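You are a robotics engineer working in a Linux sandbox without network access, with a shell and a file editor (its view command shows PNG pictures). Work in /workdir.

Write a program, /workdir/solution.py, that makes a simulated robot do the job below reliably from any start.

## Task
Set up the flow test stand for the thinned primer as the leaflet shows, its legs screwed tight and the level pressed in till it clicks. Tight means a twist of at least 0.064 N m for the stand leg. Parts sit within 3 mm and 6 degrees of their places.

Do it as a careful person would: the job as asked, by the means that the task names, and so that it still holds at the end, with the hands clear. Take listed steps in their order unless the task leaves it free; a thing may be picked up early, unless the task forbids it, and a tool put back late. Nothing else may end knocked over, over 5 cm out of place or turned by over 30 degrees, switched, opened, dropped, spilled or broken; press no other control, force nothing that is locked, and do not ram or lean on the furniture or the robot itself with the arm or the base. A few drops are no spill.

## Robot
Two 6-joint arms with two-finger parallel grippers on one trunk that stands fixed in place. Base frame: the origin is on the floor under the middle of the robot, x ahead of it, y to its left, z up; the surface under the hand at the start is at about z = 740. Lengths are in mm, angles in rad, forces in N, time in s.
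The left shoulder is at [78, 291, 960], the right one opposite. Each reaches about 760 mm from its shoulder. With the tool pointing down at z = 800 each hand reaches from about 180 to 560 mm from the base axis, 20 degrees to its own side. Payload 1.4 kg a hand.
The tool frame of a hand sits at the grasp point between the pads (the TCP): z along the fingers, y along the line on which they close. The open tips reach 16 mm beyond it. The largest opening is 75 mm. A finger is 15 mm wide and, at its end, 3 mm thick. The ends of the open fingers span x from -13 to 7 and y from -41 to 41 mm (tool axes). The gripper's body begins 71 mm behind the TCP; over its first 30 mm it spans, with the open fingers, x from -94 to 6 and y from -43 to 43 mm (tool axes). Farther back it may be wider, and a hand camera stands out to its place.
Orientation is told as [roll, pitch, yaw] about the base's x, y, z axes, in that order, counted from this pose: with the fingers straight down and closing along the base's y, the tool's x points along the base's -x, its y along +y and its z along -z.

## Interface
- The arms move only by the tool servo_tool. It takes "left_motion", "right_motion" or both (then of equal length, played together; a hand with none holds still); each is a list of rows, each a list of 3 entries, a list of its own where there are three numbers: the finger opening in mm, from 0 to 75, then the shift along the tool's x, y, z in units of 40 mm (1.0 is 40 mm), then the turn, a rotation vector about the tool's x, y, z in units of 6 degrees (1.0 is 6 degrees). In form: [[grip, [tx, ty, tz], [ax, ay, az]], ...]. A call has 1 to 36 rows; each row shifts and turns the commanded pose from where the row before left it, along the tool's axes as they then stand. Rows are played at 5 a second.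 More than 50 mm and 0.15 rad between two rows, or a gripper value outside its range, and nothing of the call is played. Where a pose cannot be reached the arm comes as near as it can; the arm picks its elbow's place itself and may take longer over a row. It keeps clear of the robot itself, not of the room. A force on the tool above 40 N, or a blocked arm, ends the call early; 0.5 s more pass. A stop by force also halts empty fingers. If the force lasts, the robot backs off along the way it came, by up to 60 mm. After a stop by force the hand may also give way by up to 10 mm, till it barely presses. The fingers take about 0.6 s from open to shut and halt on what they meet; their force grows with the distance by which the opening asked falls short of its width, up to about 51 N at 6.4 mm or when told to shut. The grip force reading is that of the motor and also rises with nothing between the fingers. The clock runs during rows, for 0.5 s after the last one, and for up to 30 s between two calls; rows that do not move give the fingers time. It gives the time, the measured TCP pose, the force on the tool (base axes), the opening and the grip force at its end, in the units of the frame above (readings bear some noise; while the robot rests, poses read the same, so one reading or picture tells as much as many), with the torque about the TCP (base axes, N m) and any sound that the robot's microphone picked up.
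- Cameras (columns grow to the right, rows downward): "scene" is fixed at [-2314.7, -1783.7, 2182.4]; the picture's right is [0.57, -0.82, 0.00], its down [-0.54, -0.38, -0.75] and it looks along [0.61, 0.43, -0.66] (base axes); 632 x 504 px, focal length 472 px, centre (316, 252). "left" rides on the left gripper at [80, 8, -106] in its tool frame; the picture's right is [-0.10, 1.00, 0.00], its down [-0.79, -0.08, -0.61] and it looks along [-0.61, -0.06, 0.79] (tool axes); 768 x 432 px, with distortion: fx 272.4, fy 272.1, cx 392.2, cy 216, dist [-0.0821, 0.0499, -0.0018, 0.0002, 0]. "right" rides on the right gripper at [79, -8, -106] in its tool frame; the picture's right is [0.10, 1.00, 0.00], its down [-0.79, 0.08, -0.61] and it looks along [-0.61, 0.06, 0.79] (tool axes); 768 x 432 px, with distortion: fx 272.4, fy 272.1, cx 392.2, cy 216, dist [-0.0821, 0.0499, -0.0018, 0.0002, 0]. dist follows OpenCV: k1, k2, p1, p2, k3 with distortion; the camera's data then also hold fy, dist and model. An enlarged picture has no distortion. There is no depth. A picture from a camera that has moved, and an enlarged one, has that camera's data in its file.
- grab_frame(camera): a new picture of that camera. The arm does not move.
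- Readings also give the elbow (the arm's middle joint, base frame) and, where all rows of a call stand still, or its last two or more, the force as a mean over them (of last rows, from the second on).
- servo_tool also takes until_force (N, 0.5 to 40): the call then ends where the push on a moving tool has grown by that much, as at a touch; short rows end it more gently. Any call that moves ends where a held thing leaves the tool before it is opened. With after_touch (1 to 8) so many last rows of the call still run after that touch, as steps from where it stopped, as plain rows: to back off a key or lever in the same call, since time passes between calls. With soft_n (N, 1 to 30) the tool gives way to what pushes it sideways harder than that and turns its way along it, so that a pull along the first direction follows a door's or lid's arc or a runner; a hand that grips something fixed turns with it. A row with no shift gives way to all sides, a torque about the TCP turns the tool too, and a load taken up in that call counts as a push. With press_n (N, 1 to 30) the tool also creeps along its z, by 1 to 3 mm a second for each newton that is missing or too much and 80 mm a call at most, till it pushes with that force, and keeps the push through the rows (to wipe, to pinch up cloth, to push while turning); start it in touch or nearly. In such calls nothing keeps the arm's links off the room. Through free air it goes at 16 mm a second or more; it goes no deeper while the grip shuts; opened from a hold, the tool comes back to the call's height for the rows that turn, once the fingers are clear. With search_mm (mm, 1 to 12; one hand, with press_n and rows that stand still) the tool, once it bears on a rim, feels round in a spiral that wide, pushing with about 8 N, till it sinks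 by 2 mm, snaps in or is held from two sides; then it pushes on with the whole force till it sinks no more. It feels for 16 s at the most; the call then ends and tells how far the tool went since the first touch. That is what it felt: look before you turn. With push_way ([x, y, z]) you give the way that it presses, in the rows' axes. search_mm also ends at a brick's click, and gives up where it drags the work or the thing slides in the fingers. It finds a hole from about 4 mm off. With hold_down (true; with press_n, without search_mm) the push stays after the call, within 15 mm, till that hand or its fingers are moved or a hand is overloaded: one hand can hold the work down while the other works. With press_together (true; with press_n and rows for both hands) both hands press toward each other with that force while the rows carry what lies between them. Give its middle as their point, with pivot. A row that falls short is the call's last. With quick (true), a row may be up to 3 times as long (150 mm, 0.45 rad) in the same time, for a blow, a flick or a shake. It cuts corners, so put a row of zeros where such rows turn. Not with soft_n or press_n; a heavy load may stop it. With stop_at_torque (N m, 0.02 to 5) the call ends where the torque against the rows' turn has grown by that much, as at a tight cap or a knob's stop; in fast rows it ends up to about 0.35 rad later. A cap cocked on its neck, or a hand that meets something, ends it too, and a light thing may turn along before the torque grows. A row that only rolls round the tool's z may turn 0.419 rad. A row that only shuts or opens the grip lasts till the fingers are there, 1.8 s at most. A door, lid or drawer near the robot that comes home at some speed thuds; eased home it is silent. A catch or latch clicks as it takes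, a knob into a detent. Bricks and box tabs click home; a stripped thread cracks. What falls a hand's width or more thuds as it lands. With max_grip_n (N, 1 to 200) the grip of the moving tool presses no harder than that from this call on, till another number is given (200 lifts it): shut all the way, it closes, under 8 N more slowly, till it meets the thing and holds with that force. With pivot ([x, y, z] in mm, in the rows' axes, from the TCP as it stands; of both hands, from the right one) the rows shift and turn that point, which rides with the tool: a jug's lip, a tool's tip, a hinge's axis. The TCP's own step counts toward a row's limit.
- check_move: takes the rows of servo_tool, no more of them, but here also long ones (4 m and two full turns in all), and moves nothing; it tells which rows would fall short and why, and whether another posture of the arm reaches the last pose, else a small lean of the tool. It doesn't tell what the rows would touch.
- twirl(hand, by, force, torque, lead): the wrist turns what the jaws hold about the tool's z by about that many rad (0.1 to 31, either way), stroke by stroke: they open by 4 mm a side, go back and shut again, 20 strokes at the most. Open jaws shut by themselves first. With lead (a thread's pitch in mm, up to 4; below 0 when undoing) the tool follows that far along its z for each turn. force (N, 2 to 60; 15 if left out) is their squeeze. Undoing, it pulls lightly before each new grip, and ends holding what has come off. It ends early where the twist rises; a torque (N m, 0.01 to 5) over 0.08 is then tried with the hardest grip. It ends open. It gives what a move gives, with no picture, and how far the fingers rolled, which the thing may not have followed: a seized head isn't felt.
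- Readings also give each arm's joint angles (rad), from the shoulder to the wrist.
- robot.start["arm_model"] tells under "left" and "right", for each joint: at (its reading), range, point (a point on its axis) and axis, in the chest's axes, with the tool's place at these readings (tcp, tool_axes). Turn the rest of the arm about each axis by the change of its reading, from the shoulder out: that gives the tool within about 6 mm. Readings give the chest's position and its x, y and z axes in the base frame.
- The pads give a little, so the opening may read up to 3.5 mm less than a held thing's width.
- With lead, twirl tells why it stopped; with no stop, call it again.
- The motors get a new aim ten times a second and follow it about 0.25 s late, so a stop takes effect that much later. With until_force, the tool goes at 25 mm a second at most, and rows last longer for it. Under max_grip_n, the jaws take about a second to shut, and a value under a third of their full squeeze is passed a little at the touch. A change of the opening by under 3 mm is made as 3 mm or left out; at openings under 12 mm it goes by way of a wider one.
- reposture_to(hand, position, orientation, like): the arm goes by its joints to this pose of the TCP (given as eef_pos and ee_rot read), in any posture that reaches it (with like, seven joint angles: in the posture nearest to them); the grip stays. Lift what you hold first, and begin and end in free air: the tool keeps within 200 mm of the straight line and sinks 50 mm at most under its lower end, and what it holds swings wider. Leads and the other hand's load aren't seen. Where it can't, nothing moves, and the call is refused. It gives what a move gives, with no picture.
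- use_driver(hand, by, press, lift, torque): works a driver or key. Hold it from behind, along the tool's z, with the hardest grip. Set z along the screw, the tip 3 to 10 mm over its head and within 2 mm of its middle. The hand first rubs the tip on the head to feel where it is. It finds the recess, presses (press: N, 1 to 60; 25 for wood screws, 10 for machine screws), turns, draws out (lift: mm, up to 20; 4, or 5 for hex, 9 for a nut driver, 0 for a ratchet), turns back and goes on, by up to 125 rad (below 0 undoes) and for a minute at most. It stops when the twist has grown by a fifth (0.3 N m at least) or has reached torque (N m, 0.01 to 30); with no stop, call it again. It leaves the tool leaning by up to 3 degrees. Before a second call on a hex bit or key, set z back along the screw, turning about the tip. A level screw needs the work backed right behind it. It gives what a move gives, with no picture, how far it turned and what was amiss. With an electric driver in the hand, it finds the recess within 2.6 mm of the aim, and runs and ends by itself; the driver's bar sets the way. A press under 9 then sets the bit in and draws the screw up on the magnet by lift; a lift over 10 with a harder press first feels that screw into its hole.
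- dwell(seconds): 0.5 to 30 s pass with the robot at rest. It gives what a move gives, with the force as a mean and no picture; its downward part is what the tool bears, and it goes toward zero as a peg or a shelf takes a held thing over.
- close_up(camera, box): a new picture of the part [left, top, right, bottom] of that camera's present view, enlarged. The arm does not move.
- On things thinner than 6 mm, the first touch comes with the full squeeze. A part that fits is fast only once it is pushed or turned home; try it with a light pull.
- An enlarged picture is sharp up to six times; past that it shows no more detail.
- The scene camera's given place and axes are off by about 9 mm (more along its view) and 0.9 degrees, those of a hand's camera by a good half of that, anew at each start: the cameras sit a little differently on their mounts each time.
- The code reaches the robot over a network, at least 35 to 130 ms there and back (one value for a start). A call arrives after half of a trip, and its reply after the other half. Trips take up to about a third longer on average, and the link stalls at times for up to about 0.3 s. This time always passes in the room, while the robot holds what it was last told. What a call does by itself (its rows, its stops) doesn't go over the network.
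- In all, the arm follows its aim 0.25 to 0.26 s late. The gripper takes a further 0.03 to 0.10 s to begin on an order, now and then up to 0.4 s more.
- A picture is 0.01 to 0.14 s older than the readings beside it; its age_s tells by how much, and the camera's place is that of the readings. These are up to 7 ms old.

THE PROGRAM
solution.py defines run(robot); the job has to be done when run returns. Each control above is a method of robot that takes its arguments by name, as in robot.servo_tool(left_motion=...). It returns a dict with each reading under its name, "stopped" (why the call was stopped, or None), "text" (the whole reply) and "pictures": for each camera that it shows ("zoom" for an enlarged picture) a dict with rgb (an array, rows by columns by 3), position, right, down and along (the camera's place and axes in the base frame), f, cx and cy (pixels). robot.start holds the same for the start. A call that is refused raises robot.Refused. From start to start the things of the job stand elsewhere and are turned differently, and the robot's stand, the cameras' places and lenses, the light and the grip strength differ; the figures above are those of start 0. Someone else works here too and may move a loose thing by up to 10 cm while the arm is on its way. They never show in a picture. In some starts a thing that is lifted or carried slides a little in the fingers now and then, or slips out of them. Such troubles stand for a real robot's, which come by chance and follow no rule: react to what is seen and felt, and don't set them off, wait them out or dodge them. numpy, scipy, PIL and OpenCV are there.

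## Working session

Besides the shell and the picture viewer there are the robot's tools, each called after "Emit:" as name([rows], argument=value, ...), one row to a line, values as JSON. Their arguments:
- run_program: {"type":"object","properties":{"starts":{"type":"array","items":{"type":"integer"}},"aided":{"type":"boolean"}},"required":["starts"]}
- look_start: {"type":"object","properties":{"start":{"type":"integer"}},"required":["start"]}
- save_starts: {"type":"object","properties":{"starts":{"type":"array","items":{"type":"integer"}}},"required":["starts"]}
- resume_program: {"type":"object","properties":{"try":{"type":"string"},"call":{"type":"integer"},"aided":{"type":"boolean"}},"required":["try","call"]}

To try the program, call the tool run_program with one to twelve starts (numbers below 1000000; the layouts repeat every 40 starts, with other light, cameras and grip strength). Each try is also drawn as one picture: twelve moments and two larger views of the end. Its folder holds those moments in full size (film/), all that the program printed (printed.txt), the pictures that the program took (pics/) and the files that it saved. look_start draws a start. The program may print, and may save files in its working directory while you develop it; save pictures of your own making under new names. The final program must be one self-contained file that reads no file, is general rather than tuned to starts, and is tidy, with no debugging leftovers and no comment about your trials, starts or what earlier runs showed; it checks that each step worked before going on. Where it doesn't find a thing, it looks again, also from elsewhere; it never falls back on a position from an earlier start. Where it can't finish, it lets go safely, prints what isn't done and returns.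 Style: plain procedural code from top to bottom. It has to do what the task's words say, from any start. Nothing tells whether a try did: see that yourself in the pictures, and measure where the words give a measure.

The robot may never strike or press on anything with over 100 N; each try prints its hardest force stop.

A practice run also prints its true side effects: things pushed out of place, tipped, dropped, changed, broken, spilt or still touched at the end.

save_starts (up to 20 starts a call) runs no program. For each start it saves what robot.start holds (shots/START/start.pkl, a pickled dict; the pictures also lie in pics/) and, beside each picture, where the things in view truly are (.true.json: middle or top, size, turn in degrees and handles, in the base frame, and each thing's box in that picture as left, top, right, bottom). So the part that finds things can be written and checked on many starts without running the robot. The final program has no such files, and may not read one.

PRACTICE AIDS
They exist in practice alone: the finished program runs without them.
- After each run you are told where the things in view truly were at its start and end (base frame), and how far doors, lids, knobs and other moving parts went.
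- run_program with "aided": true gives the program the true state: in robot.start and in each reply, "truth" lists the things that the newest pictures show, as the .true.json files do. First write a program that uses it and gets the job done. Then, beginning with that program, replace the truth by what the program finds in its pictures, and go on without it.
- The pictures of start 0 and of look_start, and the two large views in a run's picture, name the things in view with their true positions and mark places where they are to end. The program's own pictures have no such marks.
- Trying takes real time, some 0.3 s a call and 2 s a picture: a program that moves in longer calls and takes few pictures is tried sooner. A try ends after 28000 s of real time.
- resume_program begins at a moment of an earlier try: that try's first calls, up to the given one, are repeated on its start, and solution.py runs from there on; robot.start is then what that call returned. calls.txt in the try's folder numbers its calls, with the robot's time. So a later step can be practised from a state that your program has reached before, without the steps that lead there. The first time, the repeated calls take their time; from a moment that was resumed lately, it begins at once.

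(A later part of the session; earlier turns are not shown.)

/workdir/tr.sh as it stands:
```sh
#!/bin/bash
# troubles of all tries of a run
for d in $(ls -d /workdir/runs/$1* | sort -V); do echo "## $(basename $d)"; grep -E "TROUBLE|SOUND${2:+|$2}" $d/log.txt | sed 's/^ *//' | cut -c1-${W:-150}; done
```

Emit:
run_program(starts=[20,21,22,23,24,25,26,27,28,29])

```text
start 20: the program ran to its end; ended at 1239 s after 688 calls; force stops 0; side effects: none; picture: runs/045_start20/film.png
truly, at the start (base frame, mm): catch beaker middle [466.0, 372.0, 770.0], turned -72.0 degrees; cup ring middle [540.0, 240.0, 763.0], turned -90.0 degrees; flow cup middle [315.0, -119.0, 773.0], turned -122.0 degrees; paint sieve middle [508.0, -282.0, 754.0], turned -105.0 degrees; stopwatch middle [409.0, -84.0, 749.0], turned -178.0 degrees; stand leg middle [380.0, 290.0, 808.0], turned -90.0 degrees; stand leg middle [380.0, 240.0, 808.0], turned -90.0 degrees; stand leg middle [380.0, 190.0, 808.0], turned -90.0 degrees; bubble level middle [393.0, 115.0, 750.0], turned -88.0 degrees; nozzle seal middle [375.0, -410.0, 757.0], turned -90.0 degrees; air cap middle [450.0, -405.0, 767.0], turned -90.0 degrees; valve stem middle [375.0, -480.0, 773.0], turned -90.0 degrees; air filter middle [535.0, -425.0, 767.0], turned -90.0 degrees
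truly, at the end (base frame, mm): catch beaker middle [531.0, 51.0, 782.0], turned -162.0 degrees; cup ring middle [531.0, 50.0, 868.0], turned -90.0 degrees; flow cup middle [531.0, 50.0, 853.0], turned -92.0 degrees; paint sieve middle [531.0, 51.0, 888.0], turned -60.0 degrees; stopwatch middle [534.0, -54.0, 761.0], turned -90.0 degrees; stand leg middle [507.0, 99.0, 814.0], turned -120.0 degrees; stand leg middle [507.0, 1.0, 814.0], turned -120.0 degrees; stand leg middle [584.0, 50.0, 814.0], turned -105.0 degrees; bubble level middle [483.0, 50.0, 875.0], turned 102.0 degrees; nozzle seal middle [375.0, -410.0, 757.0], turned -90.0 degrees; valve stem middle [375.0, -480.0, 773.0], turned -90.0 degrees; air cap middle [450.0, -405.0, 767.0], turned -90.0 degrees; air baffle middle [450.0, -475.0, 752.0], turned -90.0 degrees; valve spring middle [375.0, -545.0, 764.0], turned -90.0 degrees; air filter middle [535.0, -425.0, 767.0], turned -90.0 degrees; paint nozzle middle [450.0, -545.0, 767.0], turned -90.0 degrees

start 21: the program ran to its end; ended at 1077 s after 625 calls; force stops 0; side effects: none; picture: runs/045_start21/film.png
truly, at the start (base frame, mm): catch beaker middle [273.0, -15.0, 770.0], turned 108.0 degrees; cup ring middle [440.0, 190.0, 763.0], turned -90.0 degrees; flow cup middle [471.0, -339.0, 773.0], turned 102.0 degrees; paint sieve middle [360.0, -343.0, 754.0], turned -107.0 degrees; stopwatch middle [290.0, -101.0, 749.0], turned 141.0 degrees; stand leg middle [280.0, 240.0, 808.0], turned -90.0 degrees; stand leg middle [280.0, 190.0, 808.0], turned -90.0 degrees; stand leg middle [280.0, 140.0, 808.0], turned -90.0 degrees; bubble level middle [218.0, -106.0, 750.0], turned 167.0 degrees; air cap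 middle [350.0, -455.0, 767.0], turned -90.0 degrees; nozzle seal middle [275.0, -460.0, 757.0], turned -90.0 degrees; air filter middle [435.0, -475.0, 767.0], turned -90.0 degrees; valve stem middle [275.0, -530.0, 773.0], turned -90.0 degrees; air baffle middle [350.0, -525.0, 752.0], turned -90.0 degrees; filter cover middle [510.0, -500.0, 756.0], turned -90.0 degrees; leaflet middle [689.0, -113.0, 873.0], turned -90.0 degrees
truly, at the end (base frame, mm): catch beaker middle [431.0, -1.0, 782.0], turned 123.0 degrees; cup ring middle [431.0, 0.0, 868.0], turned -90.0 degrees; flow cup middle [431.0, 1.0, 853.0], turned 162.0 degrees; paint sieve middle [431.0, 0.0, 888.0], turned -41.0 degrees; stopwatch middle [436.0, -106.0, 761.0], turned -90.0 degrees; stand leg middle [407.0, 49.0, 814.0], turned -90.0 degrees; stand leg middle [407.0, -49.0, 814.0], turned -75.0 degrees; stand leg middle [484.0, 0.0, 814.0], turned -59.0 degrees; bubble level middle [383.0, 0.0, 875.0], turned 137.0 degrees; air cap middle [350.0, -455.0, 767.0], turned -90.0 degrees; nozzle seal middle [275.0, -460.0, 757.0], turned -90.0 degrees; air filter middle [435.0, -475.0, 767.0], turned -90.0 degrees; valve stem middle [275.0, -530.0, 773.0], turned -90.0 degrees; air baffle middle [350.0, -525.0, 752.0], turned -90.0 degrees; filter cover middle [510.0, -500.0, 756.0], turned -90.0 degrees; valve spring middle [275.0, -595.0, 764.0], turned -90.0 degrees

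start 22: the program ran to its end; ended at 1213 s after 683 calls; force stops 0; side effects: none; picture: runs/045_start22/film.png
truly, at the start (base frame, mm): catch beaker middle [303.0, -4.0, 770.0], turned 17.0 degrees; cup ring middle [440.0, 190.0, 763.0], turned -90.0 degrees; flow cup middle [406.0, -302.0, 773.0], turned -113.0 degrees; paint sieve middle [285.0, -353.0, 754.0], turned -153.0 degrees; stopwatch middle [243.0, -138.0, 749.0], turned -14.0 degrees; stand leg middle [280.0, 240.0, 808.0], turned -90.0 degrees; stand leg middle [280.0, 190.0, 808.0], turned -90.0 degrees; stand leg middle [280.0, 140.0, 808.0], turned -90.0 degrees; bubble level middle [308.0, -74.0, 750.0], turned 54.0 degrees; air cap middle [350.0, -455.0, 767.0], turned -90.0 degrees; nozzle seal middle [275.0, -460.0, 757.0], turned -90.0 degrees; air filter middle [435.0, -475.0, 767.0], turned -90.0 degrees; valve stem middle [275.0, -530.0, 773.0], turned -90.0 degrees; leaflet middle [695.0, -90.0, 873.0], turned -92.0 degrees
truly, at the end (base frame, mm): catch beaker middle [429.0, 0.0, 782.0], turned -57.0 degrees; cup ring middle [431.0, 0.0, 868.0], turned -90.0 degrees; flow cup middle [431.0, 1.0, 853.0], turned -68.0 degrees; paint sieve middle [430.0, 0.0, 888.0], turned -42.0 degrees; stopwatch middle [435.0, -105.0, 761.0], turned -91.0 degrees; stand leg middle [407.0, 49.0, 814.0], turned -105.0 degrees; stand leg middle [407.0, -49.0, 814.0], turned -119.0 degrees; stand leg middle [484.0, 0.0, 814.0], turned -60.0 degrees; bubble level middle [383.0, 0.0, 875.0], turned -163.0 degrees; air cap middle [350.0, -455.0, 767.0], turned -90.0 degrees; nozzle seal middle [275.0, -460.0, 757.0], turned -90.0 degrees; valve stem middle [275.0,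 -530.0, 773.0], turned -90.0 degrees; air filter middle [435.0, -475.0, 767.0], turned -90.0 degrees; air baffle middle [350.0, -525.0, 752.0], turned -90.0 degrees; valve spring middle [275.0, -595.0, 764.0], turned -90.0 degrees; filter cover middle [510.0, -500.0, 756.0], turned -90.0 degrees

start 23: the program ran to its end; ended at 1240 s after 756 calls; force stops 0; side effects: none; picture: runs/045_start23/film.png
truly, at the start (base frame, mm): catch beaker middle [400.0, 39.0, 770.0], turned -26.0 degrees; cup ring middle [590.0, 190.0, 763.0], turned -90.0 degrees; flow cup middle [647.0, -171.0, 773.0], turned 11.0 degrees; paint sieve middle [479.0, -186.0, 758.0], turned 179.0 degrees; stopwatch middle [472.0, -60.0, 749.0], turned -175.0 degrees; stand leg middle [430.0, 240.0, 808.0], turned -90.0 degrees; stand leg middle [430.0, 190.0, 808.0], turned -90.0 degrees; stand leg middle [430.0, 140.0, 808.0], turned -90.0 degrees; bubble level middle [483.0, -379.0, 750.0], turned 175.0 degrees; nozzle seal middle [425.0, -460.0, 757.0], turned -90.0 degrees; air cap middle [500.0, -455.0, 767.0], turned -90.0 degrees; valve stem middle [425.0, -530.0, 773.0], turned -90.0 degrees; air filter middle [585.0, -475.0, 767.0], turned -90.0 degrees; air baffle middle [500.0, -525.0, 752.0], turned -90.0 degrees
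truly, at the end (base frame, mm): catch beaker middle [581.0, 1.0, 782.0], turned 0.0 degrees; cup ring middle [581.0, 0.0, 868.0], turned -90.0 degrees; flow cup middle [580.0, 0.0, 853.0], turned 26.0 degrees; paint sieve middle [581.0, 1.0, 888.0], turned 164.0 degrees; stopwatch middle [584.0, -104.0, 761.0], turned -90.0 degrees; stand leg middle [557.0, 49.0, 814.0], turned -105.0 degrees; stand leg middle [557.0, -49.0, 814.0], turned -120.0 degrees; stand leg middle [634.0, 0.0, 814.0], turned -105.0 degrees; bubble level middle [533.0, 0.0, 875.0], turned -127.0 degrees; nozzle seal middle [425.0, -460.0, 757.0], turned -90.0 degrees; air cap middle [500.0, -455.0, 767.0], turned -90.0 degrees; valve stem middle [425.0, -530.0, 773.0], turned -90.0 degrees; air baffle middle [500.0, -525.0, 752.0], turned -90.0 degrees; valve spring middle [425.0, -595.0, 764.0], turned -90.0 degrees

start 24: the program ran to its end; ended at 1054 s after 614 calls; force stops 0; side effects: none; picture: runs/045_start24/film.png
truly, at the start (base frame, mm): catch beaker middle [359.0, 120.0, 770.0], turned -140.0 degrees; cup ring middle [490.0, 290.0, 763.0], turned -90.0 degrees; flow cup middle [420.0, -232.0, 766.0], turned -75.0 degrees; paint sieve middle [320.0, -218.0, 754.0], turned -47.0 degrees; stopwatch middle [306.0, -38.0, 749.0], turned 68.0 degrees; stand leg middle [330.0, 340.0, 808.0], turned -90.0 degrees; stand leg middle [330.0, 290.0, 808.0], turned -90.0 degrees; stand leg middle [330.0, 240.0, 808.0], turned -90.0 degrees; bubble level middle [297.0, 184.0, 750.0], turned -87.0 degrees; nozzle seal middle [325.0, -360.0, 757.0], turned -90.0 degrees; air cap middle [400.0, -355.0, 767.0], turned -90.0 degrees; valve stem middle [325.0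, -430.0, 773.0], turned -90.0 degrees; air filter middle [485.0, -375.0, 767.0], turned -90.0 degrees
truly, at the end (base frame, mm): catch beaker middle [479.0, 100.0, 782.0], turned -92.0 degrees; cup ring middle [481.0, 100.0, 868.0], turned -90.0 degrees; flow cup middle [481.0, 100.0, 853.0], turned 19.0 degrees; paint sieve middle [481.0, 100.0, 888.0], turned -41.0 degrees; stopwatch middle [484.0, -4.0, 761.0], turned -90.0 degrees; stand leg middle [457.0, 149.0, 814.0], turned -136.0 degrees; stand leg middle [457.0, 51.0, 814.0], turned -120.0 degrees; stand leg middle [534.0, 100.0, 814.0], turned -105.0 degrees; bubble level middle [433.0, 100.0, 875.0], turned -57.0 degrees; nozzle seal middle [325.0, -360.0, 757.0], turned -90.0 degrees; air cap middle [400.0, -355.0, 767.0], turned -90.0 degrees; valve stem middle [325.0, -430.0, 773.0], turned -90.0 degrees; air baffle middle [400.0, -425.0, 752.0], turned -90.0 degrees; air filter middle [485.0, -375.0, 767.0], turned -90.0 degrees; valve spring middle [325.0, -495.0, 764.0], turned -90.0 degrees; paint nozzle middle [400.0, -495.0, 767.0], turned -90.0 degrees

start 25: the program ran to its end; ended at 1496 s after 855 calls; force stops 0; side effects: none; picture: runs/045_start25/film.png
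truly, at the start (base frame, mm): catch beaker middle [437.0, -17.0, 770.0], turned 17.0 degrees; cup ring middle [590.0, 190.0, 763.0], turned -90.0 degrees; flow cup middle [497.0, -158.0, 773.0], turned 105.0 degrees; paint sieve middle [606.0, -352.0, 754.0], turned 86.0 degrees; stopwatch middle [417.0, -99.0, 749.0], turned -2.0 degrees; stand leg middle [430.0, 240.0, 808.0], turned -90.0 degrees; stand leg middle [430.0, 190.0, 808.0], turned -90.0 degrees; stand leg middle [430.0, 140.0, 808.0], turned -90.0 degrees; bubble level middle [413.0, -320.0, 750.0], turned 144.0 degrees; nozzle seal middle [425.0, -460.0, 757.0], turned -90.0 degrees; air cap middle [500.0, -455.0, 767.0], turned -90.0 degrees; valve stem middle [425.0, -530.0, 773.0], turned -90.0 degrees; air baffle middle [500.0, -525.0, 752.0], turned -90.0 degrees; air filter middle [585.0, -475.0, 767.0], turned -90.0 degrees; valve spring middle [425.0, -595.0, 764.0], turned -90.0 degrees
truly, at the end (base frame, mm): catch beaker middle [581.0, 0.0, 782.0], turned 50.0 degrees; cup ring middle [581.0, 0.0, 868.0], turned -90.0 degrees; flow cup middle [581.0, 0.0, 853.0], turned 125.0 degrees; paint sieve middle [582.0, 0.0, 888.0], turned 126.0 degrees; stopwatch middle [585.0, -105.0, 761.0], turned -89.0 degrees; stand leg middle [557.0, 49.0, 814.0], turned -105.0 degrees; stand leg middle [557.0, -49.0, 814.0], turned -105.0 degrees; stand leg middle [634.0, 0.0, 814.0], turned -105.0 degrees; bubble level middle [533.0, 0.0, 875.0], turned 179.0 degrees; nozzle seal middle [425.0, -460.0, 757.0], turned -90.0 degrees; air cap middle [500.0, -455.0, 767.0], turned -90.0 degrees; valve stem middle [425.0, -530.0, 773.0], turned -90.0 degrees; air baffle middle [500.0, -525.0, 752.0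], turned -90.0 degrees; valve spring middle [425.0, -595.0, 764.0], turned -90.0 degrees

start 26: the program ran to its end; ended at 1223 s after 712 calls; force stops 0; side effects: none; picture: runs/045_start26/film.png
truly, at the start (base frame, mm): catch beaker middle [364.0, -16.0, 770.0], turned 44.0 degrees; cup ring middle [540.0, 190.0, 763.0], turned -90.0 degrees; flow cup middle [625.0, -355.0, 773.0], turned 173.0 degrees; paint sieve middle [334.0, -132.0, 754.0], turned -127.0 degrees; stopwatch middle [545.0, -373.0, 749.0], turned 83.0 degrees; stand leg middle [380.0, 240.0, 808.0], turned -90.0 degrees; stand leg middle [380.0, 190.0, 808.0], turned -90.0 degrees; stand leg middle [380.0, 140.0, 808.0], turned -90.0 degrees; bubble level middle [391.0, 69.0, 750.0], turned 132.0 degrees; nozzle seal middle [375.0, -460.0, 757.0], turned -90.0 degrees; air cap middle [450.0, -455.0, 767.0], turned -90.0 degrees; valve stem middle [375.0, -530.0, 773.0], turned -90.0 degrees; air filter middle [535.0, -475.0, 767.0], turned -90.0 degrees; air baffle middle [450.0, -525.0, 752.0], turned -90.0 degrees; valve spring middle [375.0, -595.0, 764.0], turned -90.0 degrees; paint nozzle middle [450.0, -595.0, 767.0], turned -90.0 degrees
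truly, at the end (base frame, mm): catch beaker middle [530.0, 1.0, 782.0], turned 57.0 degrees; cup ring middle [531.0, 0.0, 868.0], turned -90.0 degrees; flow cup middle [531.0, 1.0, 853.0], turned -127.0 degrees; paint sieve middle [531.0, 1.0, 888.0], turned -127.0 degrees; stopwatch middle [534.0, -105.0, 761.0], turned -90.0 degrees; stand leg middle [507.0, 49.0, 814.0], turned -103.0 degrees; stand leg middle [507.0, -49.0, 814.0], turned -120.0 degrees; stand leg middle [584.0, 0.0, 814.0], turned -105.0 degrees; bubble level middle [483.0, 0.0, 875.0], turned 131.0 degrees; nozzle seal middle [375.0, -460.0, 757.0], turned -90.0 degrees; air cap middle [450.0, -455.0, 767.0], turned -90.0 degrees; valve stem middle [375.0, -530.0, 773.0], turned -90.0 degrees; air baffle middle [450.0, -525.0, 752.0], turned -90.0 degrees; air filter middle [535.0, -475.0, 767.0], turned -90.0 degrees; valve spring middle [375.0, -595.0, 764.0], turned -90.0 degrees

start 27: the program ran to its end; ended at 1144 s after 674 calls; force stops 0; side effects: none; picture: runs/045_start27/film.png
truly, at the start (base frame, mm): catch beaker middle [375.0, -3.0, 770.0], turned 110.0 degrees; cup ring middle [490.0, 190.0, 763.0], turned -90.0 degrees; flow cup middle [623.0, -246.0, 766.0], turned 88.0 degrees; paint sieve middle [410.0, -240.0, 762.0], turned -90.0 degrees; stopwatch middle [313.0, -113.0, 749.0], turned -126.0 degrees; stand leg middle [330.0, 240.0, 808.0], turned -90.0 degrees; stand leg middle [330.0, 190.0, 808.0], turned -90.0 degrees; stand leg middle [330.0, 140.0, 808.0], turned -90.0 degrees; bubble level middle [288.0, 84.0, 750.0], turned 65.0 degrees; nozzle seal middle [325.0, -460.0, 757.0], turned -90.0 degrees; air cap middle [400.0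, -455.0, 767.0], turned -90.0 degrees; leaflet middle [727.0, 53.0, 873.0], turned -102.0 degrees; air filter middle [485.0, -475.0, 767.0], turned -90.0 degrees; valve stem middle [325.0, -530.0, 773.0], turned -90.0 degrees
truly, at the end (base frame, mm): catch beaker middle [481.0, 0.0, 782.0], turned 125.0 degrees; cup ring middle [481.0, 0.0, 868.0], turned -90.0 degrees; flow cup middle [481.0, 1.0, 853.0], turned 96.0 degrees; paint sieve middle [481.0, 1.0, 888.0], turned -60.0 degrees; stopwatch middle [485.0, -105.0, 761.0], turned -91.0 degrees; stand leg middle [457.0, 49.0, 814.0], turned -105.0 degrees; stand leg middle [457.0, -49.0, 814.0], turned -120.0 degrees; stand leg middle [534.0, 0.0, 814.0], turned -105.0 degrees; bubble level middle [433.0, 0.0, 875.0], turned 80.0 degrees; nozzle seal middle [325.0, -460.0, 757.0], turned -90.0 degrees; air cap middle [400.0, -455.0, 767.0], turned -90.0 degrees; valve stem middle [325.0, -530.0, 773.0], turned -90.0 degrees; air filter middle [485.0, -475.0, 767.0], turned -90.0 degrees; air baffle middle [400.0, -525.0, 752.0], turned -90.0 degrees; valve spring middle [325.0, -595.0, 764.0], turned -90.0 degrees; paint nozzle middle [400.0, -595.0, 767.0], turned -90.0 degrees

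start 28: the program ran to its end; ended at 1115 s after 646 calls; force stops 0; side effects: none; picture: runs/045_start28/film.png
truly, at the start (base frame, mm): catch beaker middle [310.0, -43.0, 770.0], turned -22.0 degrees; cup ring middle [490.0, 190.0, 763.0], turned -90.0 degrees; flow cup middle [409.0, -341.0, 773.0], turned 60.0 degrees; paint sieve middle [387.0, -182.0, 758.0], turned 101.0 degrees; stopwatch middle [279.0, -334.0, 749.0], turned -165.0 degrees; stand leg middle [330.0, 240.0, 808.0], turned -90.0 degrees; stand leg middle [330.0, 190.0, 808.0], turned -90.0 degrees; stand leg middle [330.0, 140.0, 808.0], turned -90.0 degrees; bubble level middle [353.0, 57.0, 750.0], turned 58.0 degrees; nozzle seal middle [325.0, -460.0, 757.0], turned -90.0 degrees; air cap middle [400.0, -455.0, 767.0], turned -90.0 degrees; valve stem middle [325.0, -530.0, 773.0], turned -90.0 degrees; air filter middle [485.0, -475.0, 767.0], turned -90.0 degrees; air baffle middle [400.0, -525.0, 752.0], turned -90.0 degrees
truly, at the end (base frame, mm): catch beaker middle [480.0, 0.0, 782.0], turned -17.0 degrees; cup ring middle [481.0, 0.0, 868.0], turned -90.0 degrees; flow cup middle [481.0, 1.0, 853.0], turned 106.0 degrees; paint sieve middle [481.0, 1.0, 888.0], turned 86.0 degrees; stopwatch middle [485.0, -105.0, 761.0], turned -90.0 degrees; stand leg middle [457.0, 49.0, 814.0], turned -120.0 degrees; stand leg middle [457.0, -49.0, 814.0], turned -124.0 degrees; stand leg middle [534.0, 0.0, 814.0], turned -45.0 degrees; bubble level middle [433.0, 0.0, 875.0], turned 102.0 degrees; nozzle seal middle [325.0, -460.0, 757.0], turned -90.0 degrees; air cap middle [400.0, -455.0, 767.0], turned -90.0 degrees; valve stem middle [325.0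, -530.0, 773.0], turned -90.0 degrees; air filter middle [485.0, -475.0, 767.0], turned -90.0 degrees; air baffle middle [400.0, -525.0, 752.0], turned -90.0 degrees; valve spring middle [325.0, -595.0, 764.0], turned -90.0 degrees; paint nozzle middle [400.0, -595.0, 767.0], turned -90.0 degrees

start 29: the program ran to its end; ended at 290 s after 142 calls; force stops 0; side effects: none; picture: runs/045_start29/film.png
truly, at the start (base frame, mm): catch beaker middle [430.0, 124.0, 770.0], turned 175.0 degrees; cup ring middle [590.0, 290.0, 763.0], turned -90.0 degrees; flow cup middle [477.0, -256.0, 773.0], turned -125.0 degrees; paint sieve middle [392.0, -58.0, 754.0], turned 117.0 degrees; stopwatch middle [419.0, 33.0, 749.0], turned 60.0 degrees; stand leg middle [430.0, 340.0, 808.0], turned -90.0 degrees; stand leg middle [430.0, 290.0, 808.0], turned -90.0 degrees; stand leg middle [430.0, 240.0, 808.0], turned -90.0 degrees; bubble level middle [685.0, -79.0, 750.0], turned -180.0 degrees; nozzle seal middle [425.0, -360.0, 757.0], turned -90.0 degrees; air cap middle [500.0, -355.0, 767.0], turned -90.0 degrees
truly, at the end (base frame, mm): catch beaker middle [430.0, 124.0, 770.0], turned 175.0 degrees; cup ring middle [590.0, 290.0, 763.0], turned -90.0 degrees; flow cup middle [477.0, -256.0, 773.0], turned -125.0 degrees; paint sieve middle [392.0, -58.0, 754.0], turned 117.0 degrees; stopwatch middle [419.0, 33.0, 749.0], turned 60.0 degrees; stand leg middle [430.0, 340.0, 808.0], turned -90.0 degrees; stand leg middle [430.0, 290.0, 808.0], turned -90.0 degrees; stand leg middle [430.0, 240.0, 808.0], turned -90.0 degrees; bubble level middle [694.0, 13.0, 750.0], turned -167.0 degrees; nozzle seal middle [425.0, -360.0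, 757.0], turned -90.0 degrees; valve stem middle [425.0, -430.0, 773.0], turned -90.0 degrees; air cap middle [500.0, -355.0, 767.0], turned -90.0 degrees; valve spring middle [425.0, -495.0, 764.0], turned -90.0 degrees; air baffle middle [500.0, -425.0, 752.0], turned -90.0 degrees; paint nozzle middle [500.0, -495.0, 767.0], turned -90.0 degrees; air filter middle [585.0, -375.0, 767.0], turned -90.0 degrees
Stopped, because no hand can get at the level. Not done: leg 1, leg 2, leg 3, stopwatch, beaker, ring, level, cup, sieve.
```

```bash
cd /workdir; ./tr.sh 045 "gone|peer|fetch"; W=150 ./lg 045_start29 | sed -n '12,40p'; grep -h twists runs/045_start2[0-3]/log.txt | cut -c1-200
```

```text
## 045_start20
TROUBLE in take the stopwatch lies otherwise than it seemed c337 t681 
TROUBLE in inspect the level is not where it should be c470 t890 
gone: level
peer [-208. 14. 10.] c492 t924
SOUND snap snap c576
peer [ 0. -30. 70.] c673 t1205
## 045_start21
SOUND snap snap c510
peer [ 0. -30. 70.] c610 t1043
## 045_start22
TROUBLE in inspect the level is not where it should be c415 t791 
gone: level
peer [-99. -9. 10.] c437 t824
TROUBLE in inspect the level is not where it should be c485 t916 
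gone: level
peer [-153. -62. 11.] c510 t953
SOUND snap snap c569
peer [ 0. -30. 70.] c669 t1182
## 045_start23
TROUBLE in bear_down the left arm was stopped: stopped in row 4 (left hand): the arm was blocked (hand on something outside); the commanded pose is no
SOUND snap stops so far: 2 stopped in row 4 (right hand): the arm snap c618
TROUBLE in bear_down the right arm was stopped: stopped in row 4 (right hand): the arm was blocked (hand on something outside); the commanded pose is 
peer [ 0. -30. 70.] c741 t1208
## 045_start24
SOUND snap snap c501
peer [ 0. -30. 70.] c600 t1021
## 045_start25
peer [ -83. -157. 33.] c30 t35
peer [-167. -320. 11.] c40 t82
TROUBLE in inspect the beaker is not where it should be c481 t921 
gone: beaker
peer [-200. 42. 33.] c503 t952
TROUBLE in bear_down the left arm was stopped: stopped in row 4 (left hand): the arm was blocked (hand on something outside); the commanded pose is no
SOUND snap stops so far: 2 stopped in row 4 (right hand): the arm snap c705
TROUBLE in bear_down the right arm was stopped: stopped in row 4 (right hand): the arm was blocked (hand on something outside); the commanded pose is 
peer [ 0. -30. 70.] c840 t1464
## 045_start26
SOUND snap snap c576
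peer [ 0. -30. 70.] c697 t1189
## 045_start27
fetch cup c30 t35
SOUND snap snap c555
peer [ 0. -30. 70.] c660 t1113
## 045_start28
TROUBLE in travel the left arm was stopped: stopped in row 4 (left hand): the held thing left the tool; the commanded pose is now the measured one c14
gone: leg 2
peer [-142. 180. 68.] c168 t313
SOUND snap snap c532
peer [ 0. -30. 70.] c632 t1084
## 045_start29
fetch level c30 t34
TROUBLE in inspect the level is not where it should be c36 t74 
gone: level
peer [115. -87. 10.] c58 t104
fetch level c69 t137
TROUBLE in fetch no hand can get at the level c70 t150 
fetch level c92 t183
TROUBLE in fetch no hand can get at the level c94 t196 
fetch level c116 t230
TROUBLE in fetch no hand can get at the level c118 t242 
fetch level c140 t276
TROUBLE in fetch no hand can get at the level c142 t289 
 search cup (-102.2 -356.5 0.2 t0 h-0) 3s
 search level (104.1 -178.9 0.9 t5 h-0) 9s
placed: []
== checkpoint found c30 t34
 fetch level c30 t34
  take level right 22 p45 h14 grip at [-7. -2. 28.] VIA c32 t69
    poor fit level 0.04 (104.8 -181.7 0.5 t5 h-1) pic 2
   TROUBLE in inspect the level is not where it should be c36 t74 
free_hands c36 t74
find_all c36 t74
 gone: level
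  peer [115. -87. 10.] c58 t104
 search level (114.3 -87.3 20.3 t180 h-180) 14s
placed: []
== checkpoint found c69 t137
 fetch level c69 t137
 TROUBLE in fetch no hand can get at the level c70 t150 
free_hands c70 t150
find_all c70 t150
placed: []
== checkpoint found c92 t183
 fetch level c92 t183
 TROUBLE in fetch no hand can get at the level c94 t196 
free_hands c94 t196
find_all c94 t196
placed: []
== checkpoint found c116 t230
 fetch level c116 t230
 TROUBLE in fetch no hand can get at the level c118 t242 
 twists [0.06 0.03 0.04 0.07 0.07 0.03 0.04 0.03 0.13 0.35] c130 t260
 twists [ 0.04 0.03 -0.02 0.03 0.01 0.08 0.01 0.19 0.22] c225 t458
 twists [ 0.04 0.03 -0.01 -0.01 0.16 0.22] c300 t620
 twists [0. 0.02 0.04 0.04 0.02 0.04 0.19 0.16] c154 t281
 twists [-0. 0. 0.04 0.01 0.1 0.24 0.19] c271 t501
 twists [0.08 0.01 0. 0.02 0.16 0.13] c348 t664
 twists [ 0.02 0.07 0.06 0.05 0.04 -0. 0.03 0.21 0.2 ] c132 t261
 twists [-0.01 0.02 0.04 0.04 0.17 0.24] c216 t442
 twists [-0.01 0.02 0.02 0.02 0.2 0.19] c303 t616
 twists [ 0.04 0.05 0.09 -0. 0.01 0.04 -0. 0.02 0.04 0.04 0.06 0.06 0.06 0.04 0.04 0.26 0.23] c175 t306
 twists [0.05 0.05 0.01 0.03 0.03 0.04 0.05 0.07 0.13 0.19] c281 t515
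 twists [0.03 0.03 0.01 0.01 0.05 0.04 0.05 0.04 0.14 0.2 ] c382 t711
```

```bash
cd /workdir && ls && wc -l src/*.py && ls -d */ | head -80
```

```text
arm0.pkl
arm1.pkl
armfit0.py
armfit1.py
ba.pkl
ba0.py
ba1.py
ba2.pkl
ba2.py
base.py
build.py
cal0.py
chk.py
cr.py
cr2.py
ed.py
edge.py
fing.py
fing2.py
fview.py
g1.py
g2.py
gal.py
gal2.py
geo.pkl
geo.py
geo2.py
geo3.py
hull.py
kin.py
lf.py
lg
lib.py
lib0.py
ls2.py
ls3.py
ls_.py
lt.py
mont.py
obs.pkl
off.py
ov.py
pics
pl.py
pn.py
prof.py
prof2.py
rect.py
rect2.py
rf.py
runs
sheet.py
shots
showlog.py
solids.py
solution.py
sp.py
src
src_v41
start0
stiff.py
stiff2.py
t_a.py
t_b.py
t_chk.py
t_common.py
t_creep.py
t_dall.py
t_dleg.py
t_drop.py
t_grip.py
t_land.py
t_leg.py
t_leg2.py
t_quit.py
t_round.py
t_scr.py
t_seek.py
t_survey.py
tk.py
tmp_a.py
top.py
tr.sh
unw.py
v
why.py
  235 src/10_geometry.py
   77 src/20_drawings.py
  170 src/30_arms.py
  137 src/40_driving.py
  187 src/50_seeing.py
  254 src/55_planning.py
   53 src/58_parts.py
  220 src/60_finding.py
  316 src/70_handling.py
  150 src/72_looking.py
  202 src/80_job.py
 2001 total
pics/
runs/
shots/
src/
src_v41/
start0/
v/
```

```bash
cd /workdir && cat src/80_job.py
```

```text
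# ---------------------------------------------------------------- the job

# The stopwatch is let go tipped into a corner of its brackets, from where it falls flat.
WATCH_DROPS = [shift(*BRACKETS, z) @ motion([x, y, 0, -0.12 * y, 0.09 * x, 0], np.array([29 * x, 21 * y, 0]))
               for z in (13.5, 15.5) for x, y in product((1, -1), repeat=2)]

# The leaflet's steps: the part, its place, the poses in which to let it go, and how far it has to go straight down.
STEPS = [(f"leg {i + 1}", shift(*stud, 13.5), [shift(*stud, 15)], 9.5)
         for i, stud in enumerate([STUDS[0], STUDS[2], STUDS[1]])] + [
    ("stopwatch", shift(*BRACKETS, 12), WATCH_DROPS, 7),
    ("beaker", shift(0, 0, 12), [shift(0, 0, 14), shift(0, 0, 16)], 6),
    ("ring", shift(0, 0, 122), [shift(0, 0, 122)], 14),
    ("level", shift(*SOCKET, 125.5), [shift(*SOCKET, 127)], 7),
    ("cup", shift(0, 0, 80), [shift(0, 0, 80.5), shift(0, 0, 84)], 51),
    ("sieve", shift(0, 0, 134), [shift(0, 0, 134.5)], 13)]


def fetch(name):
    """Takes a part out of the way, or out of a tight corner, to a free spot."""
    park(*HANDS)
    move = any_grip(name)
    take(name, move)
    lay_down(move["hand"])
    leave(move["hand"])


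def within_reach(name, poses, changes):
    """Whether a hand gets to the part at one of the poses, once other parts have moved to the given ones."""
    before = {key: THINGS[key]["T"] for key in changes}
    for key in changes:
        THINGS[key]["T"] = changes[key]
    merit = max(chances(name, T)[0].max() for T in poses)
    for key in changes:
        THINGS[key]["T"] = before[key]
    return merit > 1.5


def hindrance(name, goals):
    """The part that has to be fetched before this one can be brought to its goals: another one, or itself."""
    for other_name, *_ in STEPS:
        if other_name != name and not THINGS[other_name].get("placed"):
            away = {other_name: shift(0, 0, -500)}
            if any(within_reach(name, poses, away) and not within_reach(name, poses, {})
                   for poses in ([THINGS[name]["T"]], goals)):
                return other_name
    return name


def cut_off():
    """The parts that no hand would reach once the steps before theirs are done."""
    return [name for i, (name, *_) in enumerate(STEPS)
            if i > 2 and not within_reach(name, [THINGS[name]["T"]], {step[0]: step[1] for step in STEPS[:i]})]


def bring(name, place, goals, lead):
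    """Makes one move that brings a part nearer to its place."""
    park(*HANDS)
    move = next_move(name, goals)
    if move is None:
        return fetch(hindrance(name, goals))
    take(name, move)
    put(move["hand"], move["goal"], lead if move["final"] else 0)
    leave(move["hand"], place if move["final"] else None)


def fingertip_pose(hand, point):
    """The best pose for bearing down on a point with the shut fingers, and its merit."""
    poses = np.array([hand_pose(*point, pitch, heading) @ inv(FINGERTIP)
                      for pitch in np.radians(np.arange(0, 61, 5)) for heading in np.radians(np.arange(-120, 121, 10))])
    merit = rate(hand, shift(0, 0, 5) @ poses, 0, obstacles(hand))
    frames = true_links(hand, true_joints(hand, poses)[0])
    for link in (3, 4):
        lever = np.cross((poses @ FINGERTIP - frames[link])[:, :3, 3], frames[link][:, :3, JOINT_AXES[link]])
        merit -= 0.03 * np.abs(lever[:, 2])
    merit += STATE["whim"] * DICE.normal(size=len(merit)) / 3
    return merit.max(), hand, poses[merit.argmax()]


def bear_down(hand, force):
    """Aims the motors so that the fingertips push straight down with that force."""
    arm = ARMS[hand]
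    frames = links(hand, arm["q"])
    lean = -force * jacobian(frames[:6] + [frames[6] @ FINGERTIP])[2] / STIFFNESS
    play(hand, np.linspace(arm["aim"], arm["q"] + lean + np.clip(lean, -FRICTION, FRICTION), 5)[1:])


def touch_down(hand, pose):
    """Lowers the shut fingers till they rest on something."""
    for height, within in ((14, 2.0), (5, 1.0)):
        glide(hand, shift(0, 0, height) @ pose, within, FINGERTIP)
    for _ in range(10):
        height = (tool(hand) @ FINGERTIP - pose @ FINGERTIP)[2, 3]
        if bearing(hand) > 2.5 or height < -2:
            break
        nudge(hand, shift(0, 0, height - 2.5) @ pose, FINGERTIP, False)


def snapped():
    return "snap" in STATE["heard"] or "click" in STATE["heard"]


def press_level():
    """Bears down on the level with the fingertips, harder and harder, till it is heard to snap in."""
    park(*HANDS)
    merit, hand, pose = max((fingertip_pose(hand, (*SOCKET, 147)) for hand in HANDS), key=lambda choice: choice[0])
    if merit < -50:
        raise Trouble("no hand can press on the level")
    set_grip(hand, 0)
    travel(hand, shift(0, 0, 35) @ pose)
    inspect("level", hand, spread(1.5, 0.03), False)
    touch_down(hand, pose)
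    top, force = (tool(hand) @ FINGERTIP)[2, 3], 1
    while not snapped() and force < 37 and top - (tool(hand) @ FINGERTIP)[2, 3] < 10 + 0.4 * force:
        force += 4
        bear_down(hand, force)
    for force in range(force - 5, -1, -4):
        bear_down(hand, force)
    rise(hand, 55)
    if not snapped():
        raise Trouble("the level does not click")
    STATE["fast"].add("level")
    for name, place, *_ in STEPS[5:7]:
        inspect(name, hand, spread(1.5, 0.03), False)
        THINGS[name]["placed"] = near(THINGS[name], THINGS[name]["T"], place)


def fasten(name):
    """Screws a leg tight, or presses the level in."""
    if name != "level":
        screw_tight(name)
        THINGS[name].update(T=shift(*THINGS[name]["T"][:2, 3], PLATE_TOP), fixed=True)
    elif not snapped():
        press_level()
    STATE["fast"].add(name)


def undone():
    """The steps that are still to do."""
    def done(name):
        return THINGS.get(name, {}).get("placed") and (name in STATE["fast"] or not name.startswith(("leg", "level")))

    return [step for step in STEPS if not done(step[0])]


def review():
    """Looks the finished stand over."""
    pics = peer(np.array([0.0, -30, 70]), 125, 3)
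    for name, place, *_ in STEPS[3:]:
        T, quality = fit_part(THINGS[name], pics, spread(2, 0.03), scenery(name))
        if quality > 0 and not (quality > 0.2 and near(THINGS[name], T, place)):
            raise Trouble(f"the {name} has left its place")


def advance():
    """Does the next piece of work."""
    name, place, goals, lead = undone()[0]
    part = THINGS[name]
    if part.get("placed"):
        fasten(name)
    elif near(part, part["T"], place):
        part.update(T=place, placed=True)
    elif len(undone()) == len(STEPS) and cut_off():
        fetch(cut_off()[0])
    else:
        bring(name, place, goals, lead)
    STATE["shunned"].clear()
    if name not in [step[0] for step in undone()]:
        STATE["whim"] = 0.0


def work():
    """Takes the steps in their order; after any trouble it frees the hands and finds the parts anew."""
    setbacks, unsure = 0, "level" not in THINGS
    for _ in range(120):
        try:
            if unsure:
                find_all()
                unsure = False
            if not undone():
                return review()
            advance()
        except Trouble as trouble:
            setbacks, unsure = setbacks + (4 if isinstance(trouble, Impasse) else 1), True
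            STATE["shunned"] += STATE["errand"]
            STATE["whim"] = min(STATE["whim"] + 0.3, 1.5)
            free_hands()
            if setbacks > 14:
                raise
    raise Trouble("the parts do not stay in their places")


def run(robot):
    wake(robot)
    try:
        find_bearings()
        work()
        park(*HANDS)
    except (Trouble, robot.Refused) as trouble:
        free_hands()
        print(f"Stopped, because {trouble}. Not done: {', '.join(step[0] for step in undone()) or 'nothing'}.")
```

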